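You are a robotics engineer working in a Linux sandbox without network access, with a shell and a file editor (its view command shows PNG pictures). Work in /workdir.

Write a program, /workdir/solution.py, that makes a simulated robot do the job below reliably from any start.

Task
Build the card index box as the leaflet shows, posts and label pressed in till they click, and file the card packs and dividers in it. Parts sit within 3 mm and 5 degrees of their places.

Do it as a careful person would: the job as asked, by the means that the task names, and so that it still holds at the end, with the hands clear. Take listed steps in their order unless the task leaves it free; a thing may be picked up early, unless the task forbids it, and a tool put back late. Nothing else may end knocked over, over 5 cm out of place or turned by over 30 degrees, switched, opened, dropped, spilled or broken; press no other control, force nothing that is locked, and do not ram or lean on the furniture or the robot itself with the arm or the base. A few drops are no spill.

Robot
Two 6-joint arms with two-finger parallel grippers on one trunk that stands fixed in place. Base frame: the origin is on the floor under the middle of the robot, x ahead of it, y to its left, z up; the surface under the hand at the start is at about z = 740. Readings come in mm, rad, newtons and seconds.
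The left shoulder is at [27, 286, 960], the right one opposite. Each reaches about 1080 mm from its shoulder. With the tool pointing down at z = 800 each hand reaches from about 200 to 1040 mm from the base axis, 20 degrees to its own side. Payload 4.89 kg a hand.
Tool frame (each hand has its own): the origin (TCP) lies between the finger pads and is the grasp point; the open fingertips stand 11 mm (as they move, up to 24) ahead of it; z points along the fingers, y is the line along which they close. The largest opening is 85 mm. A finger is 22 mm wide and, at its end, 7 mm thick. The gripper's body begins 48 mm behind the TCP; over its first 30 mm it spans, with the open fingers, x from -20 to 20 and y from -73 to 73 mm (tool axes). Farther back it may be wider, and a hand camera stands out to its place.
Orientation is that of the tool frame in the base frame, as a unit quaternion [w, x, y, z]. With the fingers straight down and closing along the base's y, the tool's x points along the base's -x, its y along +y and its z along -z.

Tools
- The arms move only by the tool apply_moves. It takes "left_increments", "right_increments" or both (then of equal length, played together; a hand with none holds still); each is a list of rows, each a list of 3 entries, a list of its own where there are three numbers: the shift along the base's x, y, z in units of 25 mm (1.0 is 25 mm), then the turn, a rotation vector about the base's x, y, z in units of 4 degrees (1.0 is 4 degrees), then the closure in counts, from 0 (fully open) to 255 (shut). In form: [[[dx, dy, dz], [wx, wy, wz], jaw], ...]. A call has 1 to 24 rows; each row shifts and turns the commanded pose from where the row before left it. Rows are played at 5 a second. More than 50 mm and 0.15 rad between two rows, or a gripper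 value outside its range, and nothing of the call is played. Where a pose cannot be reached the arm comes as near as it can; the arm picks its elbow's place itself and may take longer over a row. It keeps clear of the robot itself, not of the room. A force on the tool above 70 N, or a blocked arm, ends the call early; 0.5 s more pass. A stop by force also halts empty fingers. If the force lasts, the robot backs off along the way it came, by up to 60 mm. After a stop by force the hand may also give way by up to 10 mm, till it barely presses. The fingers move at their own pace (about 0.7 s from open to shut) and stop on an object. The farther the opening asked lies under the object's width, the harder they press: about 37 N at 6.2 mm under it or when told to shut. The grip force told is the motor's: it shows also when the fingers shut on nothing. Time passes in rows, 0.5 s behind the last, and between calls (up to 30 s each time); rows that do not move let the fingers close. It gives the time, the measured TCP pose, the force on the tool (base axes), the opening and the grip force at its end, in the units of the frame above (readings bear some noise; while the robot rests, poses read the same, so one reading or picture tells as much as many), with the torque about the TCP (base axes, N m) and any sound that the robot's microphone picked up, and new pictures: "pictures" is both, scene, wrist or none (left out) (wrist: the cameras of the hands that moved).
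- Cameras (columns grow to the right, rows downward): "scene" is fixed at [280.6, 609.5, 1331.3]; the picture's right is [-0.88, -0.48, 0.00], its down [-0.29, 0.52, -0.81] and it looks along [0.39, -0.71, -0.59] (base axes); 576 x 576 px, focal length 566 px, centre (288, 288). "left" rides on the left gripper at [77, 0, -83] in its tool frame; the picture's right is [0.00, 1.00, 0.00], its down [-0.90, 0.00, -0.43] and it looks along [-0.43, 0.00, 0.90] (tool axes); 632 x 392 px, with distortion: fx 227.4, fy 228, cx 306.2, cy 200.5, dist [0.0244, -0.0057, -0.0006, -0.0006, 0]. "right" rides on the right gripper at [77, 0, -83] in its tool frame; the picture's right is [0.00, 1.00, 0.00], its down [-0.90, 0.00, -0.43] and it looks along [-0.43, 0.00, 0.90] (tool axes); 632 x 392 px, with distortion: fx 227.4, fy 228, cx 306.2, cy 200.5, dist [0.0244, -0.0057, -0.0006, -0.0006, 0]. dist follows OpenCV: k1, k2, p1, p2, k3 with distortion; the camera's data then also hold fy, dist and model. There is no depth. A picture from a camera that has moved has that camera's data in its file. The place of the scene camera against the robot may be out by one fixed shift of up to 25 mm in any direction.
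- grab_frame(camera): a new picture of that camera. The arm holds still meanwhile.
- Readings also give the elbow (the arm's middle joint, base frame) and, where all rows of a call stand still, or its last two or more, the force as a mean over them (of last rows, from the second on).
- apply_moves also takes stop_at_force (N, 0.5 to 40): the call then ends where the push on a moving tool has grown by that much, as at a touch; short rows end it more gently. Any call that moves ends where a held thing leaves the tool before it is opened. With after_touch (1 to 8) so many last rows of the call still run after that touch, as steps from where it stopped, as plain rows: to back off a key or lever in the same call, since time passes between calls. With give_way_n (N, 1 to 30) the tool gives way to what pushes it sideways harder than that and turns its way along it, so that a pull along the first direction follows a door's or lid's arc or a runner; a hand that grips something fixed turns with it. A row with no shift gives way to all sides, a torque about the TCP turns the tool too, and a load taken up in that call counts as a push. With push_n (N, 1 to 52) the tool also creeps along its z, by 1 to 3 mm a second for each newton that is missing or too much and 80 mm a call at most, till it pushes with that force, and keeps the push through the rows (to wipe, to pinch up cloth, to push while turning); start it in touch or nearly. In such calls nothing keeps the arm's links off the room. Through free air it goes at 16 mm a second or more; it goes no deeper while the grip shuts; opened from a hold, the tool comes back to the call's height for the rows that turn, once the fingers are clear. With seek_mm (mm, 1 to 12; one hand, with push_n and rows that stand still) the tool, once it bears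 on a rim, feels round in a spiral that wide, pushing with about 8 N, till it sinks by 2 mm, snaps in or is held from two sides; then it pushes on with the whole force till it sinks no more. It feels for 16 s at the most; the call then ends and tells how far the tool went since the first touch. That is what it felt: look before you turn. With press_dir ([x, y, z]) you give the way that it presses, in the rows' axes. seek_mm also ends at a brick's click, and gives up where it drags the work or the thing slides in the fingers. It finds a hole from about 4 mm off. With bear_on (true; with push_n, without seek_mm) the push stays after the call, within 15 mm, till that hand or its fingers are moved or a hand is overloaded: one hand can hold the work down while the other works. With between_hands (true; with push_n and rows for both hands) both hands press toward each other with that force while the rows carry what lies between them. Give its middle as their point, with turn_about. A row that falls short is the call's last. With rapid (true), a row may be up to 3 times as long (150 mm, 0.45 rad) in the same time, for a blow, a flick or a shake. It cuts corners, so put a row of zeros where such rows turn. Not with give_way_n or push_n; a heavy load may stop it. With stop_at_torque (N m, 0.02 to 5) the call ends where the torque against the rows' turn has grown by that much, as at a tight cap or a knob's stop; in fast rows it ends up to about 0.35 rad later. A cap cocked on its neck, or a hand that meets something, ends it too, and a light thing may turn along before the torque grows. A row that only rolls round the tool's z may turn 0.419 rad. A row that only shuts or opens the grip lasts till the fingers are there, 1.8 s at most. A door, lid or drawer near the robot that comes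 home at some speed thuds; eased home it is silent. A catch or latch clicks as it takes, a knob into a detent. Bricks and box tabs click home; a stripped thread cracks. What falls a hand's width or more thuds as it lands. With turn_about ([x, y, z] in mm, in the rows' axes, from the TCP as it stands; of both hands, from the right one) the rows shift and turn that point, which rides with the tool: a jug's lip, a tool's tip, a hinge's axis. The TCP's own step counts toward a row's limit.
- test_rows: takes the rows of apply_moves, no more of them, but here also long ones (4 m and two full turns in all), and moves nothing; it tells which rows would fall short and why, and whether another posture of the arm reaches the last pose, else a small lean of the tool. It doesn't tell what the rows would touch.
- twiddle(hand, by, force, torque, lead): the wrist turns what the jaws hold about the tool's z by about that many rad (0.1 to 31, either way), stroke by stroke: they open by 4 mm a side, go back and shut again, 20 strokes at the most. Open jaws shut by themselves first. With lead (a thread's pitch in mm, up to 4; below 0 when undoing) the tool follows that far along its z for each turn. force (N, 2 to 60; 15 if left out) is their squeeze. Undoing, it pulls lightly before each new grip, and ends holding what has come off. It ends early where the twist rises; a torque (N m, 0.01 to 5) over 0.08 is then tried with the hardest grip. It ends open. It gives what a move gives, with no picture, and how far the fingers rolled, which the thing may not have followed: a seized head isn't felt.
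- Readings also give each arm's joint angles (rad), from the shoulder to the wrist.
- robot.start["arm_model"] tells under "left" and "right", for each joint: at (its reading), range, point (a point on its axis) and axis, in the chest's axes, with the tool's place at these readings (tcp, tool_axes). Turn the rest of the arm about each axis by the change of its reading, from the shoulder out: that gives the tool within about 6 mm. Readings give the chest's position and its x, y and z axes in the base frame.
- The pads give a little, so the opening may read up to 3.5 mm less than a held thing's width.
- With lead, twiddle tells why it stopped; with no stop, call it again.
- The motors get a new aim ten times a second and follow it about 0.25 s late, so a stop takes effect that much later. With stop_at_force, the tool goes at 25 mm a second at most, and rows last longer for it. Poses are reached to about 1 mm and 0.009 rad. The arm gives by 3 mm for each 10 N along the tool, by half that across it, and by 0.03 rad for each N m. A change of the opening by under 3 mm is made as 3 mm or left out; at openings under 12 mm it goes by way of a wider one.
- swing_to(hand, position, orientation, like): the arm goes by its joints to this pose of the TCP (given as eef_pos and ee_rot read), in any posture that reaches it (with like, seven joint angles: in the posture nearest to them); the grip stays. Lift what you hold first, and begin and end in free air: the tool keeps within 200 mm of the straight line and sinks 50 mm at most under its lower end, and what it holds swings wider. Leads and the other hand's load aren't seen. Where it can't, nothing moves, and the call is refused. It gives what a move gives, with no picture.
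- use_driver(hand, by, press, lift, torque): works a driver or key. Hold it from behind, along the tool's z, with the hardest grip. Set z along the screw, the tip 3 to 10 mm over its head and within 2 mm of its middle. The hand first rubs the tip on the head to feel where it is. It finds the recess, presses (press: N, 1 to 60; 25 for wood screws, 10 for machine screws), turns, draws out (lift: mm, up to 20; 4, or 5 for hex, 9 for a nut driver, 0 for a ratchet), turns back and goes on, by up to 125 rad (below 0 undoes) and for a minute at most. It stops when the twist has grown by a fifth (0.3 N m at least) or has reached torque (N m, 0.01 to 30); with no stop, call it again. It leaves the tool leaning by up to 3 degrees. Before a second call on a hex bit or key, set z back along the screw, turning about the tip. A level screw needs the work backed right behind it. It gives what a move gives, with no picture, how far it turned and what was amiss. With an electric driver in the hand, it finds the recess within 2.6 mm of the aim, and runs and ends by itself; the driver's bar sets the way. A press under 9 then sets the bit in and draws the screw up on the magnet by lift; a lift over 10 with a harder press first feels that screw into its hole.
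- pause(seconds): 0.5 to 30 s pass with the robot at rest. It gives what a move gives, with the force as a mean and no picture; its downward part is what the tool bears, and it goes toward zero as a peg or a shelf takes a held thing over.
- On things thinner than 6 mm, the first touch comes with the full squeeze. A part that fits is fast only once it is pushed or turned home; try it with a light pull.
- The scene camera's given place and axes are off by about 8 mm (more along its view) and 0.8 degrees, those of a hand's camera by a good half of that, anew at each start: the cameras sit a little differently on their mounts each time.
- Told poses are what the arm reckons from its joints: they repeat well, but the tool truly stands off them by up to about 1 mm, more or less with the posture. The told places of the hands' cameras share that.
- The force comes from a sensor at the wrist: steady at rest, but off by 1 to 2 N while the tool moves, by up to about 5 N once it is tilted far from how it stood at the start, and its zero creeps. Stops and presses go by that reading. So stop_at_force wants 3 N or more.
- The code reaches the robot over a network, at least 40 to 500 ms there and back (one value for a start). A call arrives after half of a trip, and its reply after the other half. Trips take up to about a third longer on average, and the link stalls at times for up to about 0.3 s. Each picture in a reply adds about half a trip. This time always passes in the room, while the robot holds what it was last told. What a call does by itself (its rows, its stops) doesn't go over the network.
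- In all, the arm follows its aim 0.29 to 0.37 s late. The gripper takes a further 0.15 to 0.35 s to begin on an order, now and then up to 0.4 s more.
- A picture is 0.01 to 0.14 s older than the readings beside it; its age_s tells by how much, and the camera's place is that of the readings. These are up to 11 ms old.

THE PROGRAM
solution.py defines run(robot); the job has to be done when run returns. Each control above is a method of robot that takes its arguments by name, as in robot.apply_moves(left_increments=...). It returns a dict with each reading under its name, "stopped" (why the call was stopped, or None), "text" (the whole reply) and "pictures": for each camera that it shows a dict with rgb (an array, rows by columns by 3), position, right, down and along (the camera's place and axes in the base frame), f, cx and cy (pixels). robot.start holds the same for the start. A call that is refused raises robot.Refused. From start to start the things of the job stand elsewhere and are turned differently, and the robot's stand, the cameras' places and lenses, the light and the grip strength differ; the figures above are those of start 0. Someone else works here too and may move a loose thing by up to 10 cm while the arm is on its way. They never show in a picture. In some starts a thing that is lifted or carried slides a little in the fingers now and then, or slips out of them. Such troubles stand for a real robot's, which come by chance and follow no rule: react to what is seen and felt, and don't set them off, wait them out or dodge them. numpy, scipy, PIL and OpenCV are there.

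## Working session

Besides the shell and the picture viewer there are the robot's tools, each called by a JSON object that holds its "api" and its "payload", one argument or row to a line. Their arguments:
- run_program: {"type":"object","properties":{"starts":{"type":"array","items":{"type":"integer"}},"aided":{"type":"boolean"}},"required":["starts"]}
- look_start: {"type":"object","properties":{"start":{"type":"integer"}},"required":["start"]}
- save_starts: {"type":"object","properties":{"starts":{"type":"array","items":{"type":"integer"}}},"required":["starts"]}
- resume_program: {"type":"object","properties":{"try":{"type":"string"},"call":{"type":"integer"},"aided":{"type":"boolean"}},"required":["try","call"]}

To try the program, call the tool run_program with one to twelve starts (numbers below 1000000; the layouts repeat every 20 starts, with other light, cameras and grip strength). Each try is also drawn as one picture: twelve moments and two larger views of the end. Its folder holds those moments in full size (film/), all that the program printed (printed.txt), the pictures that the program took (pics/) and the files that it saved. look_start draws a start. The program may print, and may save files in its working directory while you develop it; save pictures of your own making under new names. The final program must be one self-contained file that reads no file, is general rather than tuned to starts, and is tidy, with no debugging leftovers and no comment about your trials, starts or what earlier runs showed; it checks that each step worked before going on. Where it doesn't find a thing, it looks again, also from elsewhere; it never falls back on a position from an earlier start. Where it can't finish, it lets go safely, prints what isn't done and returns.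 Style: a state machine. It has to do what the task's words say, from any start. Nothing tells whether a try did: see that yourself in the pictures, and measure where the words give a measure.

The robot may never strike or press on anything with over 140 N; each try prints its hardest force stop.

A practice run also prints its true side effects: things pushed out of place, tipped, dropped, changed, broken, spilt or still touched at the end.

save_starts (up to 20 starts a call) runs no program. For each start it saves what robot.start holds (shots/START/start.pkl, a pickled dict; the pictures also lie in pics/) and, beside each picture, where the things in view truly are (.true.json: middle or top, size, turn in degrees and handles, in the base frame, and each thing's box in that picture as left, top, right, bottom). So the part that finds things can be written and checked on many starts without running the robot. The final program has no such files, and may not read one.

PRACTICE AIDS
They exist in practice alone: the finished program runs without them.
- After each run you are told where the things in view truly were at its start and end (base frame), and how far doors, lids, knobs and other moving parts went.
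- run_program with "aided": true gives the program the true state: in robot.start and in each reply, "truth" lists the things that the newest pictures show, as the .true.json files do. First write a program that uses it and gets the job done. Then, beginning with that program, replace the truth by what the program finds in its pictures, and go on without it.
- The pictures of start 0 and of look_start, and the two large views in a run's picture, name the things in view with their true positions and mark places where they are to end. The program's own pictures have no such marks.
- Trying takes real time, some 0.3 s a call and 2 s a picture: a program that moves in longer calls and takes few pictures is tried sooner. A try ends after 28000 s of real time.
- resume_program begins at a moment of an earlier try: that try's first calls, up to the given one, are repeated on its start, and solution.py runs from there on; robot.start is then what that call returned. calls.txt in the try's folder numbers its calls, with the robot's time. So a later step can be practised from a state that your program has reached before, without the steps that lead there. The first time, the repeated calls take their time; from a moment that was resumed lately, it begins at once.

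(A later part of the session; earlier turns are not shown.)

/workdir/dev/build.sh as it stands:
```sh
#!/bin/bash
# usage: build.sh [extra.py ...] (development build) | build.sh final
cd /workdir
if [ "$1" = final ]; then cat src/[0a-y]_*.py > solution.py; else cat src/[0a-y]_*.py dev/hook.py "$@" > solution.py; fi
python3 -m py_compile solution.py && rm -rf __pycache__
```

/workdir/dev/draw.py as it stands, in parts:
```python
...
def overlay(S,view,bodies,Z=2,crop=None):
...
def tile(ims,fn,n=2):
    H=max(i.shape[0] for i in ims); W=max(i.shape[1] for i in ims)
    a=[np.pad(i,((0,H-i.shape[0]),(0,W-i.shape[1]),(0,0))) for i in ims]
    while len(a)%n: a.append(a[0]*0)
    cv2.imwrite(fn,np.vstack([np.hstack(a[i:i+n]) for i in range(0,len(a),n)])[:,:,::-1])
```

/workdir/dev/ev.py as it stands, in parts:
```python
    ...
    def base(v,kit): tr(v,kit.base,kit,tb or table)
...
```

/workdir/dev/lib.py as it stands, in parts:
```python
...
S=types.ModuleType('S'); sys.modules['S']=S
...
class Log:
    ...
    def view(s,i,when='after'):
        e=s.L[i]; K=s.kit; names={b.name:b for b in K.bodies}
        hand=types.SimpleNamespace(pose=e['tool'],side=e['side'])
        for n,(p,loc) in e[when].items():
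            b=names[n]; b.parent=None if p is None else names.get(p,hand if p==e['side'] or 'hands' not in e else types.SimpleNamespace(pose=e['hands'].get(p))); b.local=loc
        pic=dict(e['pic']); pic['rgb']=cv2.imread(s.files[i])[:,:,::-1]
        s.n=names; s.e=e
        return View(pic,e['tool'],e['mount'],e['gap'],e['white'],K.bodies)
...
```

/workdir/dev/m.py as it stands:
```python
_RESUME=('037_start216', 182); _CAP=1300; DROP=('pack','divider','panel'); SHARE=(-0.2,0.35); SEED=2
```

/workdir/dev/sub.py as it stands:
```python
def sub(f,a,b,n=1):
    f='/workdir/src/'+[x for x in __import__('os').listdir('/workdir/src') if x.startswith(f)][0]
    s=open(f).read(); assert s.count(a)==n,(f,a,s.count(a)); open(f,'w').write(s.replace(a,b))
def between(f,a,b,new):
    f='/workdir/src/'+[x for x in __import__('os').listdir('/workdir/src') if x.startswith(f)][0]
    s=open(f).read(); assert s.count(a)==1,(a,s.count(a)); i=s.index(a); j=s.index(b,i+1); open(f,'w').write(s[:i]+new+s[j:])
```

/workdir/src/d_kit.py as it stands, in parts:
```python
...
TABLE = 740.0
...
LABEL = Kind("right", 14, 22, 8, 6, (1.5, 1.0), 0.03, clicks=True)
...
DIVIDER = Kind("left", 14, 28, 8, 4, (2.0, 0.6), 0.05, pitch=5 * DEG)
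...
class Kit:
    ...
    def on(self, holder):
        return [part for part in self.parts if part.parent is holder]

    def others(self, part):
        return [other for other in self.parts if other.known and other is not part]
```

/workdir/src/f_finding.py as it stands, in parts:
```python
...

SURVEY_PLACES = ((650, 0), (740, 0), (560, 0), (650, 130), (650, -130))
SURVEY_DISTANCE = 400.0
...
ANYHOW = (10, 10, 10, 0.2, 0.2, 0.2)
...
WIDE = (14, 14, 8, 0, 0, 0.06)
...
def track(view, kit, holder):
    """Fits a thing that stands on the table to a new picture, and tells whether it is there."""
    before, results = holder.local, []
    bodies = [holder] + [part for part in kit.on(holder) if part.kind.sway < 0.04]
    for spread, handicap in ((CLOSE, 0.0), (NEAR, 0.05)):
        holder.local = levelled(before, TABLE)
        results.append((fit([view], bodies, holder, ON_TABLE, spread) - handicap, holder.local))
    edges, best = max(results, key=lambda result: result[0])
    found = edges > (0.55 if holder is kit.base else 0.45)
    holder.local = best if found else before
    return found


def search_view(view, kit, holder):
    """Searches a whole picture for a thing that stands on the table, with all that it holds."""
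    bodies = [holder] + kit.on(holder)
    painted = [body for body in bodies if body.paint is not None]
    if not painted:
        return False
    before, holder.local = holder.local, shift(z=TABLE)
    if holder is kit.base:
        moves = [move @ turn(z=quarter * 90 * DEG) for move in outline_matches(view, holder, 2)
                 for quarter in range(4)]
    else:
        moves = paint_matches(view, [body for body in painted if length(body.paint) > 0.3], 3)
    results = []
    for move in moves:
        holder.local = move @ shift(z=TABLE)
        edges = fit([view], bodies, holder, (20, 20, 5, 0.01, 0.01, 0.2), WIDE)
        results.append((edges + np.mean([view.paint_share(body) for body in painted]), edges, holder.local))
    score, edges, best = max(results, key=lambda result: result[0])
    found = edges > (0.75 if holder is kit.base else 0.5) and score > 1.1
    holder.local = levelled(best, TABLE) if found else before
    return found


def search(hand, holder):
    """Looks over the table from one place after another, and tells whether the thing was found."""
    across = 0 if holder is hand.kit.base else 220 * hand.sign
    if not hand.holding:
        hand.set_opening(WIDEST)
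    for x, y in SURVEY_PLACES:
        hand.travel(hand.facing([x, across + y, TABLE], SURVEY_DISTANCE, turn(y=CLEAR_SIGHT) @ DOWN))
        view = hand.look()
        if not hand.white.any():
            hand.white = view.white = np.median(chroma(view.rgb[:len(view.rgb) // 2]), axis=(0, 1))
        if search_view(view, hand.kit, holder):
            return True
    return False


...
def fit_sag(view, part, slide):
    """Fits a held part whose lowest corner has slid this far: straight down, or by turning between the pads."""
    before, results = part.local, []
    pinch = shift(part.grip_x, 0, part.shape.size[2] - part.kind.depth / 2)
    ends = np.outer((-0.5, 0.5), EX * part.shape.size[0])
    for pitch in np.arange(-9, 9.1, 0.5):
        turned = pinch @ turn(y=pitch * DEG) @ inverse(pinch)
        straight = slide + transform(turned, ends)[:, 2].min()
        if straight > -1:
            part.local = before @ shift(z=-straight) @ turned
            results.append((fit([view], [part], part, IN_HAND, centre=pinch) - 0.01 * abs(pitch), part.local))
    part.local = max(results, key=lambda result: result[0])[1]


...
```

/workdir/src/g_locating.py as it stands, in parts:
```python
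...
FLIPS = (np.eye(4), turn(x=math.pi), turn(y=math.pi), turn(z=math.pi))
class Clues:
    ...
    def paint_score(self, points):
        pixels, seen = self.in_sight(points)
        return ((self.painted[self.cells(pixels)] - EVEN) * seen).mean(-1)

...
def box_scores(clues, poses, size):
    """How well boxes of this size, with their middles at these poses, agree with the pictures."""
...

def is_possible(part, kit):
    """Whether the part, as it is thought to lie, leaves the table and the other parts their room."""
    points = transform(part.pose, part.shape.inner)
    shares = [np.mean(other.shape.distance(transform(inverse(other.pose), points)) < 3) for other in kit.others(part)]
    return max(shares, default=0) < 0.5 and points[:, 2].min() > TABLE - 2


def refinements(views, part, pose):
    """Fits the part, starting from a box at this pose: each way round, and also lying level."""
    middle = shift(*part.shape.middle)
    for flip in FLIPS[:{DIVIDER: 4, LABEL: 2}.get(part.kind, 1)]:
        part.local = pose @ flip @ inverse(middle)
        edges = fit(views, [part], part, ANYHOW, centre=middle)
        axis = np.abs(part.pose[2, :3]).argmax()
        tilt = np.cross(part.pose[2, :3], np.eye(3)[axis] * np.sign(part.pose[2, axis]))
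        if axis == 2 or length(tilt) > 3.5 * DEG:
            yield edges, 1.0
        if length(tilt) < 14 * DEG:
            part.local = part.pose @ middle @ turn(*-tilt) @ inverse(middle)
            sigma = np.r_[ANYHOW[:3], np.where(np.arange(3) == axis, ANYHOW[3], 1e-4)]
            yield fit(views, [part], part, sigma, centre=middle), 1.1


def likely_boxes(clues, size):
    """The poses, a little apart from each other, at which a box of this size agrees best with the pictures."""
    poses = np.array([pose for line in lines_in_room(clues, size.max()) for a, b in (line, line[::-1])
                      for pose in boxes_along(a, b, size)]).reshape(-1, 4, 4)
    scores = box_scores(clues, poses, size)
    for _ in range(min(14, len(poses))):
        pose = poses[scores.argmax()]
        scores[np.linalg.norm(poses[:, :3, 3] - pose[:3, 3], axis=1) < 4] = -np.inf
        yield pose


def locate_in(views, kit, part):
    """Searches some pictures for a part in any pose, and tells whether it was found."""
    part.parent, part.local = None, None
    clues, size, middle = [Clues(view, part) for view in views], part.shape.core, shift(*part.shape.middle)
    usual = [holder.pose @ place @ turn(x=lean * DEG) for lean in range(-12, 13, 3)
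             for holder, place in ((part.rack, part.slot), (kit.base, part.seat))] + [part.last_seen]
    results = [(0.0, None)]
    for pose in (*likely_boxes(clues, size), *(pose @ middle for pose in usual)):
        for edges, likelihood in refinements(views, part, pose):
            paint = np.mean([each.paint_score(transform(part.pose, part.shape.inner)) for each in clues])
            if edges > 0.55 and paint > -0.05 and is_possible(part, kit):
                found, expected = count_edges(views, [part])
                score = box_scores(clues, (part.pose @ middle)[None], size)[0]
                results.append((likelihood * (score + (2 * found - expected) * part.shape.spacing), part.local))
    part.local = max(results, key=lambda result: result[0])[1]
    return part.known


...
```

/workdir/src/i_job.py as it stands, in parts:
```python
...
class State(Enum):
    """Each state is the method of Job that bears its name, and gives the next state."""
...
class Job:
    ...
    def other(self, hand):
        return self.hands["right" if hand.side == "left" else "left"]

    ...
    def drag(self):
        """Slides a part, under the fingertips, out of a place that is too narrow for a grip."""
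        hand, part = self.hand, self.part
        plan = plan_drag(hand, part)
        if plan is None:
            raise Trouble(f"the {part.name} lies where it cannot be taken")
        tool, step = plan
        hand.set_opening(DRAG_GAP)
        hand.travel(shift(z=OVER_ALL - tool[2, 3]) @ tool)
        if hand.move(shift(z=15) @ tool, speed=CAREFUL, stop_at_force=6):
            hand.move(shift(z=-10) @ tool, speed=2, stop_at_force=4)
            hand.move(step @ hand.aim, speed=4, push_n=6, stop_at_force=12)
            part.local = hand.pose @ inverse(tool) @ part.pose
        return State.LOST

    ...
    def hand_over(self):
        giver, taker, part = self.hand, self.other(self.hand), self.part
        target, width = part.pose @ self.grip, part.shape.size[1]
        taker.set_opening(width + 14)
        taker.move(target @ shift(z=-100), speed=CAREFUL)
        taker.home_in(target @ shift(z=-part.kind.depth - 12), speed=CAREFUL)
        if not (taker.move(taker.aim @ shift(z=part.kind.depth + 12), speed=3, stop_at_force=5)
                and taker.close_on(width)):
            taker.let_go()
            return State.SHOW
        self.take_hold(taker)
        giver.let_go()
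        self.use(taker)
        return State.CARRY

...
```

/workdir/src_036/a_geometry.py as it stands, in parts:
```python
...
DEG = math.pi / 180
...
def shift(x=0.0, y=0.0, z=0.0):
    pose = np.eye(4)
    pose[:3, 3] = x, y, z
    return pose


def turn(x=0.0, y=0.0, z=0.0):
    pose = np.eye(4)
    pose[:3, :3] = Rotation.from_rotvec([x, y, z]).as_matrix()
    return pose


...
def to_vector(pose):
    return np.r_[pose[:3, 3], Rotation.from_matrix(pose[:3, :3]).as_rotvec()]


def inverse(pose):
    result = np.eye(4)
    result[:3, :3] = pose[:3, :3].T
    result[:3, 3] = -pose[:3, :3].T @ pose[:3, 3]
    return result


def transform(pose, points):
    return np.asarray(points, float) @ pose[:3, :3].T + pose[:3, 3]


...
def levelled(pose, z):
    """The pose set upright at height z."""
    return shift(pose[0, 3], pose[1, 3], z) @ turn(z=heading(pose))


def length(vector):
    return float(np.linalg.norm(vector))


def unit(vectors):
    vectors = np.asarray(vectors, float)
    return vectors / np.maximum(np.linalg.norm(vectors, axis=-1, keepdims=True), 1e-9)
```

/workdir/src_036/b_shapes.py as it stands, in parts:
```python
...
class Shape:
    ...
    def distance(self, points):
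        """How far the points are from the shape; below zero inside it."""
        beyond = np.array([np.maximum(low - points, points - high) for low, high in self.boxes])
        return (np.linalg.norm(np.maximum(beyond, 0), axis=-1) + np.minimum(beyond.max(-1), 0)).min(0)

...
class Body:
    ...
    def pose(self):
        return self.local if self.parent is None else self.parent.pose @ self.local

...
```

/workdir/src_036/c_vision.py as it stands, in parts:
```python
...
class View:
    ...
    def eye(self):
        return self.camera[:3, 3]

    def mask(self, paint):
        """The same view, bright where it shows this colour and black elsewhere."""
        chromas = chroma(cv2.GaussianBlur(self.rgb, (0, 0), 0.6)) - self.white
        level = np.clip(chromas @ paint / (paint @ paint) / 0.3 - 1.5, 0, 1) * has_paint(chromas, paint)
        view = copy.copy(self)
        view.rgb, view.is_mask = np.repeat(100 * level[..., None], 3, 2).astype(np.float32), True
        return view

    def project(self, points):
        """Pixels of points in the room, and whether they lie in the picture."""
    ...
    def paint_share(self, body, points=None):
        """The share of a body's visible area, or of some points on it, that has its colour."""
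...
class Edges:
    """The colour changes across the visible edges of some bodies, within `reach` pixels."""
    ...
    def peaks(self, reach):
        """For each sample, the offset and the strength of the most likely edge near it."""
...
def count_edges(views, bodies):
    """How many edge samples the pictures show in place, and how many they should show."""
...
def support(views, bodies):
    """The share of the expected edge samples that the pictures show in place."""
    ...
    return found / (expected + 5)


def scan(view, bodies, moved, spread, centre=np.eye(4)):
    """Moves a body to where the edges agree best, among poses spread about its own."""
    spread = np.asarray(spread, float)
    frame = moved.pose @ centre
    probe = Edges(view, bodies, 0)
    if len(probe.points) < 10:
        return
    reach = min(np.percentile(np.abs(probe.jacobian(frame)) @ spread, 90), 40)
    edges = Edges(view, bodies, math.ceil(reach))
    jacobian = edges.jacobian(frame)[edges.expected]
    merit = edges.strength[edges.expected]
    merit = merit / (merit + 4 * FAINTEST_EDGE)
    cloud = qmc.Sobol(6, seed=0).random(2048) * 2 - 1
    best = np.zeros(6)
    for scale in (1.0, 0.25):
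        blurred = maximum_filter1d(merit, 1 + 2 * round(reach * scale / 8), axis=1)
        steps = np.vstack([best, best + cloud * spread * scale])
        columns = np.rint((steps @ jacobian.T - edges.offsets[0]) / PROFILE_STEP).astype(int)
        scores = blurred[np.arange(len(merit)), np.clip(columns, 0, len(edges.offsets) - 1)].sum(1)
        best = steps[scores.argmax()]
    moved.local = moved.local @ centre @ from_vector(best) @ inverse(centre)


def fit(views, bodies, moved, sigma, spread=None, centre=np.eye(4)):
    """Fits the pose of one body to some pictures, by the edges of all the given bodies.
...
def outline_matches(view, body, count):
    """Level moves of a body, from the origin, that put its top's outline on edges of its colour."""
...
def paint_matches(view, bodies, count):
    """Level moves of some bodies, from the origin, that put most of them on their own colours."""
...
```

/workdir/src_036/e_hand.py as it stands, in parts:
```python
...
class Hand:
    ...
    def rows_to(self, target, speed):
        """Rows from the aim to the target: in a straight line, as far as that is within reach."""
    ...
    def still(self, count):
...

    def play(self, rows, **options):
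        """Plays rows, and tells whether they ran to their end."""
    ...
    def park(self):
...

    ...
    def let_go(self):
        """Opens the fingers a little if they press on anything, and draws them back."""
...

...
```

```bash
cd /workdir/dev; cp -r ../src ../src_040; python3 - <<'E'
from sub import *
sub('c_','''def scan(view, bodies,''','''def agreement(view, bodies, frame):
    """The same within a millimetre, and mainly along the frame's x or y, whichever agrees less."""
    edges = Edges(view, bodies, 3)
    offset, strength = edges.peaks(3)
    near = (strength > 0) & (np.abs(offset) < np.maximum(np.linalg.norm(edges.rate, axis=1), 0.8))
    weights = edges.expected[:, None] * (unit(edges.rate @ frame[:3, :2]) ** 2 + 0.25)
    return (near @ weights / (weights.sum(0) + 5)).min()


def scan(view, bodies,''')
sub('f_','''    edges, best = max(results, key=lambda result: result[0])
    found = edges > (0.55 if holder is kit.base else 0.45)
    holder.local = best if found else before
    return found
''','''    holder.local = max(results, key=lambda result: result[0])[1]
    found = agreement(view, bodies, holder.pose) > (0.55 if holder is kit.base else 0.45)
    holder.local = holder.local if found else before
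    return found
''')
between('f_','def search_view(','def search(','''def search_view(view, kit, holder):
    """Searches a whole picture for a thing that stands on the table, with all that it holds."""
    bodies = [holder] + kit.on(holder)
    painted = [body for body in bodies if body.paint is not None]
    bright = [body for body in painted if length(body.paint) > 0.3]
    before, holder.local = holder.local, shift(z=TABLE)
    moves = paint_matches(view, bright, 3) if bright else []
    if holder is kit.base:
        moves += [move @ turn(z=quarter * 90 * DEG) for move in outline_matches(view, holder, 2)
                  for quarter in range(4)]
    results = [(0.0, 0.0, None)]
    for move in moves:
        holder.local = move @ shift(z=TABLE)
        edges = fit([view], bodies, holder, (20, 20, 5, 0.01, 0.01, 0.2), WIDE)
        results.append((edges + np.mean([view.paint_share(body) for body in painted]), edges, holder.local))
    score, edges, best = max(results, key=lambda result: result[0])
    found = edges > (0.5 if bright else 0.75) and score > 1.1
    holder.local = levelled(best, TABLE) if found else before
    return found


''')
sub('f_','SURVEY_PLACES = ((650, 0), (740, 0), (560, 0), (650, 130), (650, -130))','SURVEY_PLACES = ((650, 0), (650, 130), (650, -130), (740, 0), (560, 0), (720, 200), (580, -200))')
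between('g_','def is_possible(','def refinements(','''def is_possible(part, kit):
    """Whether the part, as it is thought to lie, leaves the table and the other things their room."""
    points = transform(part.pose, part.shape.inner)
    shares = [np.mean(other.shape.distance(transform(inverse(other.pose), points)) < 3) for other in kit.others(part)]
    if part.kind is DIVIDER:
        tab = transform(part.pose, [[part.grip_x, 0, part.shape.size[2] - 6]])
        shares += [holder.shape.distance(transform(inverse(holder.pose), tab))[0] < -3 for holder in kit.holders]
        points = np.vstack([points, tab])
    return max(shares, default=0) < 0.5 and points[:, 2].min() > TABLE - 2


''')
sub('i_','''            hand.move(step @ hand.aim, speed=4, push_n=6, stop_at_force=12)
''','''            hand.play(hand.still(6) + hand.rows_to(step @ hand.aim, 2), push_n=8, stop_at_force=16)
''')
sub('i_','''            taker.let_go()
            return State.SHOW
''','''            taker.let_go()
            taker.park()
            return State.SHOW if self.visits[State.HAND_OVER] % 2 else State.LAY_DOWN
''')
E
cat > t36.py <<'E'
from lib import *
g=Log('040_start216')
for idx in ((135,136,137,138),(99,100,101,102),(103,104,105,106),(107,108,109,110),(178,179,180,181)):
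    V=[g.view(i) for i in idx]; p=g.n[g.e['part']]; p.last_seen=g.e['last']; t=time.time()
    r=locate_in(V,g.kit,p); print(idx,r and (transform(p.pose,p.shape.middle),p.pose[2,:3],support(V,[p])),'%.0fs'%(time.time()-t))
g.view(202); true=g.kit.base.local
for i in range(203,208):
    v=g.view(i); K=g.kit; K.base.local=true; t=time.time()
    print(i,search_view(v,K,K.base),to_vector(inverse(true)@K.base.local),'%.0fs'%(time.time()-t))
E
timeout 500 python3 t36.py
```

```text
(135, 136, 137, 138) (array([710.91, 242.29, 792.57]), array([0.  , 0.52, 0.85]), np.float64(0.7158555729984302)) 16s
(99, 100, 101, 102) (array([756.9 , 253.88, 790.84]), array([0.01, 0.58, 0.82]), np.float64(0.7299145299145299)) 16s
(103, 104, 105, 106) (array([753.14, 254.29, 796.38]), array([ 0.03, -0.57, -0.82]), np.float64(0.7342657342657343)) 14s
(107, 108, 109, 110) (array([755.86, 254.4 , 791.77]), array([0.03, 0.58, 0.81]), np.float64(0.7265238879736409)) 15s
(178, 179, 180, 181) (array([463.97,  42.68, 739.59]), array([ 0.,  1., -0.]), np.float64(0.9802538787023978)) 18s
203 True [ 1.98  0.33  0.11 -0.    0.    0.  ] 5s
204 True [ 2.07  0.39  0.11 -0.    0.    0.01] 5s
205 False [0. 0. 0. 0. 0. 0.] 4s
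206 True [ 1.32  0.48  0.11 -0.    0.    0.01] 5s
207 True [ 1.12  0.45  0.11 -0.    0.    0.  ] 5s
```

```bash
cd /workdir/dev; cat > t37.py <<'E'
from lib import *
g=Log('040_start216'); ims=[]
for idx in ((135,136,137,138),(103,104,105,106),(107,108,109,110)):
    V=[g.view(i) for i in idx]; p=g.n[g.e['part']]; p.last_seen=g.e['last']
    r=locate_in(V,g.kit,p)
    for v in V:
        px=v.project(transform(p.pose,[[0,0,45]]))[0][0].astype(int)
        x0=int(np.clip(px[0]-80,0,632-160)); y0=int(np.clip(px[1]-60,0,392-120))
        ims.append(np.ascontiguousarray(overlay(S,v,[p],3,[x0,y0,x0+160,y0+120])))
tile(ims,'/workdir/pics/a.png',4)
E
python3 t37.py
```

```text
(no output)
```

View /workdir/pics/a.png

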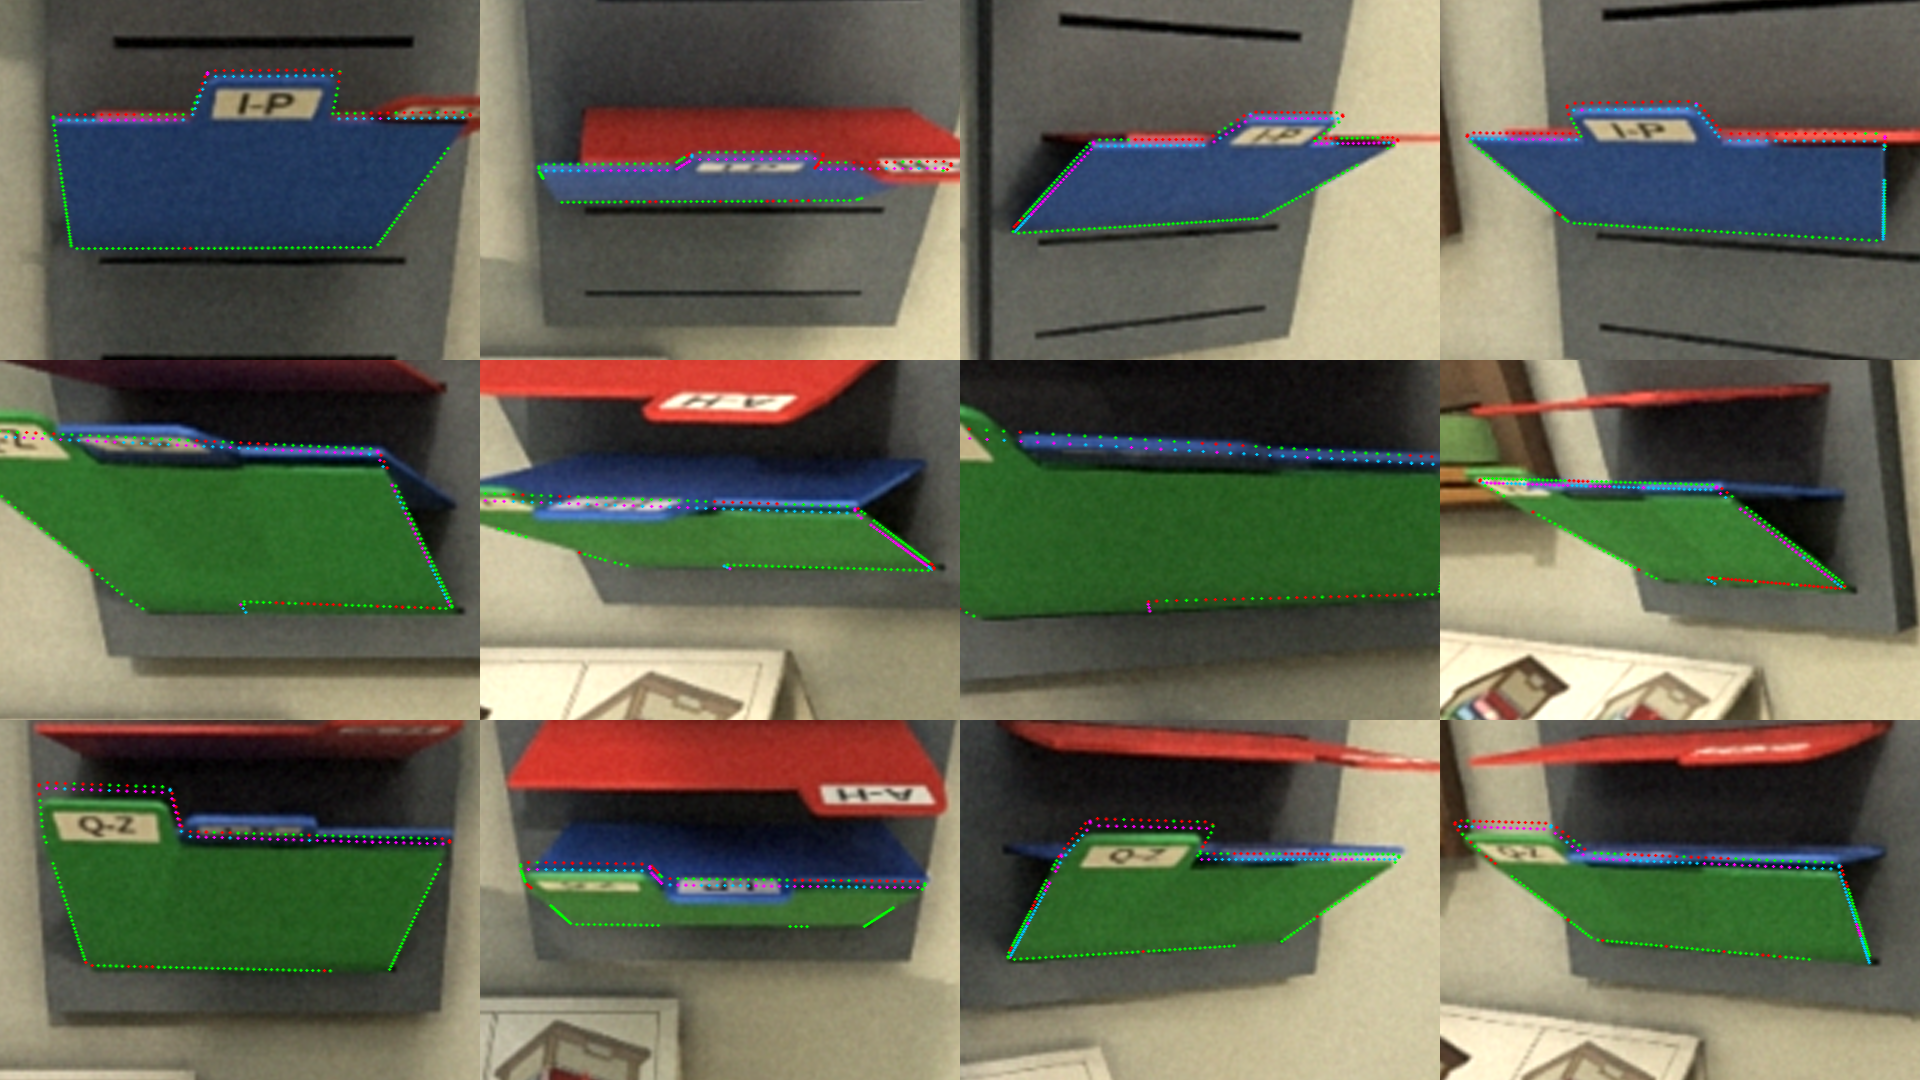

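```bash
cd /workdir/dev; cat > t38.py <<'E'
from lib import *
import os
cases=[]
for run in sorted(glob.glob('/workdir/runs/0[234][0-9]_start*')):
    if not os.path.exists(run+'/log.pkl'): continue
    g=Log(run)
    if not g.L or 'state' not in g.L[0] or 'last' not in g.L[0]: continue
    if len(g.files)==len(g.L)+1: g.files=g.files[1:]
    if len(g.files)!=len(g.L): continue
    i=0; seen={}
    while i<len(g.L)-3:
        E=g.L[i:i+4]
        if all(e['state']=='locate' and 'divider' in (e['part'] or '') for e in E):
            seen[E[0]['part']]=seen.get(E[0]['part'],0)+1
            if seen[E[0]['part']]<=3: cases.append((run,i))
            i+=4
        else: i+=1
k=int(sys.argv[1]); print(len(cases))
r0=S.refinements
def r1(views,part,pose):
    middle = shift(*part.shape.middle)
    masks=MASKS
    for flip in FLIPS:
        part.local = pose @ flip @ inverse(middle)
        fit(masks,[part],part,ANYHOW,(4,2,5,0,0,0),centre=middle)
        edges = fit(masks+views, [part], part, ANYHOW, centre=middle)
        axis = np.abs(part.pose[2, :3]).argmax()
        tilt = np.cross(part.pose[2, :3], np.eye(3)[axis] * np.sign(part.pose[2, axis]))
        if axis == 2 or length(tilt) > 3.5 * DEG:
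            yield edges, 1.0
        if length(tilt) < 14 * DEG:
            part.local = part.pose @ middle @ turn(*-tilt) @ inverse(middle)
            sigma = np.r_[ANYHOW[:3], np.where(np.arange(3) == axis, ANYHOW[3], 1e-4)]
            yield fit(masks+views, [part], part, sigma, centre=middle), 1.1
for run,i in cases[k::2]:
    g=Log(run)
    if len(g.files)==len(g.L)+1: g.files=g.files[1:]
    V=[g.view(j) for j in range(i,i+4)]; p=g.n[g.e['part']]; p.last_seen=g.e['last']; MASKS=[v.mask(p.paint) for v in V]
    out=[]
    for f in (r0,r1):
        S.refinements=f; t=time.time(); r=locate_in(V,g.kit,p)
        out.append('%s %s %.2f/%.2f %.0fs'%(transform(p.pose,p.shape.middle).round(0),p.pose[2,:3],support(V,[p]),support(MASKS,[p]),time.time()-t) if r else 'none')
    print(run[-12:],i,p.name[:5],' || '.join(out),flush=True)
E
export OMP_NUM_THREADS=1; (timeout 570 python3 t38.py 0 > /tmp/a0 & timeout 570 python3 t38.py 1 > /tmp/a1; wait); cat /tmp/a0 /tmp/a1 | sort
```

```text
/027_start12 58 green [709. 149. 754.] [-0.04 -0.97  0.25] 0.90/0.77 17s || [709. 149. 754.] [-0.04 -0.96  0.26] 0.89/0.81 34s
/027_start12 83 red d [652. 210. 761.] [0. 1. 0.] 0.93/0.56 18s || [652. 210. 761.] [0. 1. 0.] 0.92/0.62 40s
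/027_start18 59 green [720. 207. 792.] [-0.01  0.54  0.84] 0.86/0.39 16s || [721. 206. 791.] [0.   0.54 0.84] 0.94/0.66 34s
/027_start18 81 blue  [612.  19. 788.] [-0.01  0.11  0.99] 0.89/0.54 20s || [612.  20. 788.] [ 0.   -0.11  0.99] 0.89/0.67 41s
/027_start18 95 red d [490.  93. 748.] [-0.    0.98  0.22] 0.97/0.84 18s || [490.  93. 748.] [0.   0.98 0.22] 0.93/0.85 40s
/030_start12 11 red d [680. 127. 759.] [-0.  1. -0.] 0.96/0.47 20s || [680. 127. 759.] [-0.  1. -0.] 0.94/0.49 45s
/031_start13 106 green [606. -58. 788.] [0. 0. 1.] 0.80/0.31 17s || [606. -58. 788.] [ 0. -0.  1.] 0.78/0.38 38s
/031_start13 116 green [601. -59. 787.] [-0.  0.  1.] 0.86/0.15 17s || [601. -58. 787.] [-0.  0.  1.] 0.88/0.22 39s
/031_start15 67 green [790. 264. 785.] [ 0.01 -0.09  1.  ] 0.82/0.67 18s || [790. 264. 784.] [ 0.01 -0.09  1.  ] 0.78/0.75 40s
/036_start13 68 blue  [730. 206. 759.] [ 0.  1. -0.] 0.87/0.69 20s || [730. 206. 759.] [-0.  1. -0.] 0.87/0.69 42s
/036_start13 72 blue  [730. 205. 759.] [-0.  1.  0.] 0.90/0.76 18s || [730. 205. 759.] [ 0. -1. -0.] 0.90/0.76 39s
/036_start13 76 blue  [694. 351. 750.] [-0.16  0.99  0.01] 0.96/0.81 20s || [694. 350. 750.] [ 0.16 -0.99 -0.  ] 0.94/0.84 41s
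038_start216 13 green [802.  61. 753.] [ 0.06  0.96 -0.27] 0.97/0.82 18s || [802.  61. 753.] [ 0.06  0.96 -0.27] 0.96/0.84 37s
038_start216 17 green [802.  61. 754.] [ 0.06  0.96 -0.26] 0.98/0.85 19s || [802.  61. 753.] [ 0.06  0.96 -0.26] 0.97/0.88 39s
25
25
s/027_start4 58 green [698.  73. 751.] [-0.14 -0.99  0.05] 0.89/0.73 19s || [698.  73. 752.] [-0.14 -0.99  0.07] 0.88/0.81 44s
s/027_start4 83 red d [576. -77. 792.] [ 0.06 -0.1  -0.99] 0.80/0.41 20s || [576. -77. 793.] [-0.07 -0.1   0.99] 0.85/0.46 41s
s/027_start5 58 green [796. 200. 759.] [ 0. -1.  0.] 0.94/0.85 20s || [796. 200. 758.] [ 0. -1.  0.] 0.94/0.84 44s
s/027_start5 94 red d [643. 124. 756.] [ 0.01 -0.91  0.42] 0.96/0.63 16s || [643. 124. 757.] [-0.   -0.91  0.42] 0.92/0.70 36s
```

```bash
cd /workdir/dev; python3 - <<'E'
from sub import *
between('g_','def refinements(','def likely_boxes(','''def refinements(views, part, pose):
    """Fits the part, starting from a box at this pose: each way round, and also lying level.
    Gives the likelihood of each pose."""
    middle = shift(*part.shape.middle)
    for flip in FLIPS[:{DIVIDER: 4, LABEL: 2}.get(part.kind, 1)]:
        part.local = pose @ flip @ inverse(middle)
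        fit(views, [part], part, ANYHOW, (4, 2, 5, 0, 0, 0) if views[0].is_mask else None, middle)
        axis = np.abs(part.pose[2, :3]).argmax()
        tilt = np.cross(part.pose[2, :3], np.eye(3)[axis] * np.sign(part.pose[2, axis]))
        if axis == 2 or length(tilt) > 3.5 * DEG:
            yield 1.0
        if length(tilt) < 14 * DEG:
            part.local = part.pose @ middle @ turn(*-tilt) @ inverse(middle)
            fit(views, [part], part, np.r_[ANYHOW[:3], np.where(np.arange(3) == axis, ANYHOW[3], 1e-4)], centre=middle)
            yield 1.1


''')
between('g_','''    results = [(0.0, None)]
    for pose in (*likely''','    part.local = max(results','''    masks = [view.mask(part.paint) for view in views if part.kind is DIVIDER]  # tell it from one that it leans on
    results = [(0.0, None)]
    for pose in (*likely_boxes(clues, size), *(pose @ middle for pose in usual)):
        for likelihood in refinements(masks + views, part, pose):
            paint = np.mean([each.paint_score(transform(part.pose, part.shape.inner)) for each in clues])
            if paint > -0.05 and is_possible(part, kit) and support(views, [part]) > 0.55:
                found, expected = count_edges(masks + views, [part])
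                score = box_scores(clues, (part.pose @ middle)[None], size)[0]
                results.append((likelihood * (score + (2 * found - expected) * part.shape.spacing), part.local))
''')
s=open('t38.py').read()
i=s.index('r0=S.ref'); j=s.index('for run,i in cases')
s=s[:i]+'cases=cases[::-1]\n'+s[j:].replace('for f in (r0,r1):','for f in (S.refinements,):')
open('t38.py','w').write(s)
E
export OMP_NUM_THREADS=1; (timeout 570 python3 t38.py 0 > /tmp/b0 & timeout 570 python3 t38.py 1 > /tmp/b1; wait); cat /tmp/b0 /tmp/b1 | sort
```

```text
/027_start12 58 green [709. 149. 754.] [-0.04 -0.96  0.26] 0.89/0.81 33s
/027_start12 83 red d [652. 210. 761.] [0. 1. 0.] 0.92/0.62 37s
/027_start18 59 green [721. 206. 791.] [0.   0.54 0.84] 0.94/0.66 30s
/027_start18 81 blue  [612.  20. 788.] [ 0.   -0.11  0.99] 0.90/0.67 38s
/027_start18 95 red d [491.  92. 749.] [ 0.01 -0.98  0.2 ] 0.90/0.90 36s
/030_start12 11 red d [680. 127. 759.] [ 0.  1. -0.] 0.94/0.49 41s
/031_start13 106 green [606. -58. 788.] [ 0. -0.  1.] 0.78/0.38 34s
/031_start13 116 green [601. -58. 787.] [0. 0. 1.] 0.88/0.22 36s
/031_start15 67 green [790. 264. 784.] [ 0.01 -0.09  1.  ] 0.78/0.75 36s
/036_start13 68 blue  [730. 206. 759.] [-0.  1. -0.] 0.87/0.69 39s
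/036_start13 72 blue  [730. 205. 759.] [ 0. -1. -0.] 0.90/0.76 37s
/036_start13 76 blue  [694. 350. 750.] [-0.16  0.99 -0.  ] 0.94/0.84 42s
038_start216 13 green [802.  61. 753.] [ 0.06  0.96 -0.27] 0.96/0.84 36s
038_start216 17 green [802.  61. 753.] [ 0.06  0.96 -0.26] 0.97/0.88 35s
039_start216 17 green [690.  19. 787.] [-0.    0.1   0.99] 0.87/0.48 41s
040_start216 103 green [758. 254. 789.] [0.02 0.56 0.83] 0.85/0.68 30s
040_start216 107 green [759. 254. 787.] [0.02 0.56 0.83] 0.78/0.74 31s
040_start216 135 blue  [712. 242. 790.] [-0.01 -0.51  0.86] 0.87/0.47 33s
040_start216 178 blue  [464.  43. 739.] [-0.  1. -0.] 0.98/0.88 37s
040_start216 182 blue  [464.  43. 739.] [ 0.  1. -0.] 0.98/0.93 37s
040_start216 99 green [758. 254. 788.] [0.02 0.57 0.82] 0.82/0.75 33s
25
25
s/027_start4 58 green [698.  73. 752.] [-0.14 -0.99  0.07] 0.87/0.81 37s
s/027_start4 83 red d [576. -77. 793.] [-0.07 -0.1   0.99] 0.86/0.46 38s
s/027_start5 58 green [796. 200. 759.] [ 0. -1.  0.] 0.94/0.84 36s
s/027_start5 94 red d [643. 124. 757.] [-0.   -0.91  0.42] 0.93/0.71 31s
```

```bash
cd /workdir; echo "_RESUME=('040_start216', 299); _CAP=1300; DROP=('pack','divider','panel'); SHARE=(-0.2,0.4); SEED=3" > dev/m.py; dev/build.sh dev/inj.py dev/m.py
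```

```text
(no output)
```

{"api": "resume_program", "payload": {
  "try": "040_start216",
  "call": 299
}}

```text
start 216: the program crashed; ended at 2985 s after 1001 calls; force stops 0; side effects: index cards pink is still touched; picture: runs/041_start216/film.png
truly, at the start (base frame, mm): index box base middle [665.0, 19.0, 748.0], turned -88.0 degrees; long box panel middle [530.0, 255.0, 775.0], turned -90.0 degrees; short box panel middle [572.0, 255.0, 775.0], turned -90.0 degrees; long box panel middle [614.0, 255.0, 775.0], turned -90.0 degrees; short box panel middle [656.0, 255.0, 775.0], turned -90.0 degrees; red divider middle [695.0, 255.0, 795.0], turned -90.0 degrees; blue divider middle [737.0, 255.0, 795.0], turned -90.0 degrees; green divider middle [779.0, 255.0, 795.0], turned -90.0 degrees; pink card pack middle [769.0, -215.0, 784.0], turned -90.0 degrees; blue card pack middle [675.0, -320.0, 778.0], turned -178.0 degrees; green card pack middle [657.0, -215.0, 784.0], turned -90.0 degrees; grooved corner post middle [595.0, -149.0, 780.0], turned -90.0 degrees; grooved corner post middle [595.0, -193.0, 780.0], turned -90.0 degrees; grooved corner post middle [595.0, -237.0, 780.0], turned -90.0 degrees; grooved corner post middle [595.0, -281.0, 780.0], turned -90.0 degrees; brass label holder middle [537.0, -215.0, 763.0], turned -90.0 degrees
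truly, at the end (base frame, mm): index box base middle [665.0, 18.0, 748.0], turned -88.0 degrees; long box panel middle [735.0, 20.0, 785.0], turned -88.0 degrees; short box panel middle [484.0, 249.0, 751.0], turned -90.0 degrees; long box panel middle [611.0, 16.0, 785.0], turned -88.0 degrees; short box panel middle [676.0, -57.0, 785.0], turned -178.0 degrees; red divider middle [693.0, 255.0, 795.0], turned -90.0 degrees; blue divider middle [654.0, 17.0, 797.0], turned -88.0 degrees; green divider middle [698.0, 19.0, 797.0], turned -88.0 degrees; pink card pack middle [655.0, -3.0, 1007.0], turned 0.0 degrees; blue card pack middle [676.0, 18.0, 790.0], turned -88.0 degrees; green card pack middle [712.0, 21.0, 790.0], turned -88.0 degrees; grooved corner post middle [732.0, 95.0, 782.0], turned -88.0 degrees; grooved corner post middle [737.0, -54.0, 782.0], turned -88.0 degrees; grooved corner post middle [608.0, 91.0, 782.0], turned -88.0 degrees; grooved corner post middle [613.0, -59.0, 782.0], turned -87.0 degrees; brass label holder middle [591.0, 15.0, 765.0], turned -88.0 degrees
Cannot go on: too many attempts at the left panel.
GAVE UP left panel outside
cpu 357 s, 1300 calls, 152 looks
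Traceback (most recent call last):
  File "solution.py", line 2096, in run
    _DEV(job) if '_DEV' in globals() else job.run()
                                          ~~~~~~~^^
  File "solution.py", line 1534, in run
    state = getattr(self, state.name.lower())()
  File "solution.py", line 2150, in _carry
    if part.name in _DROPPED or not any(w in part.name for w in DROP): return _carry0(job)
                                                                              ~~~~~~~^^^^^
  File "solution.py", line 2058, in g
    r = f(self)
  File "solution.py", line 1735, in carry
    self.hand.travel(target, target[2, 3])
    ~~~~~~~~~~~~~~~~^^^^^^^^^^^^^^^^^^^^^^
  File "solution.py", line 867, in travel
    if not self.move(*way, target):
           ~~~~~~~~~^^^^^^^^^^^^^^
  File "solution.py", line 849, in move
    return self.play([row for target in targets for row in self.rows_to(target, speed)], **options)
           ~~~~~~~~~^^^^^^^^^^^^^^^^^^^^^^^^^^^^^^^^^^^^^^^^^^^^^^^^^^^^^^^^^^^^^^^^^^^^^^^^^^^^^^^
  File "solution.py", line 837, in play
    self.take(self.robot.apply_moves(**{f"{self.side}_increments": rows[first:first + 24]}, **options))
              ~~~~~~~~~~~~~~~~~~~~~~^^^^^^^^^^^^^^^^^^^^^^^^^^^^^^^^^^^^^^^^^^^^^^^^^^^^^^^^^^^^^^^^^^
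  File "solution.py", line 2043, in g
    if _N[0] >= _CAP: raise RuntimeError('development cap on calls')
                      ^^^^^^^^^^^^^^^^^^^^^^^^^^^^^^^^^^^^^^^^^^^^^^
RuntimeError: development cap on calls
```

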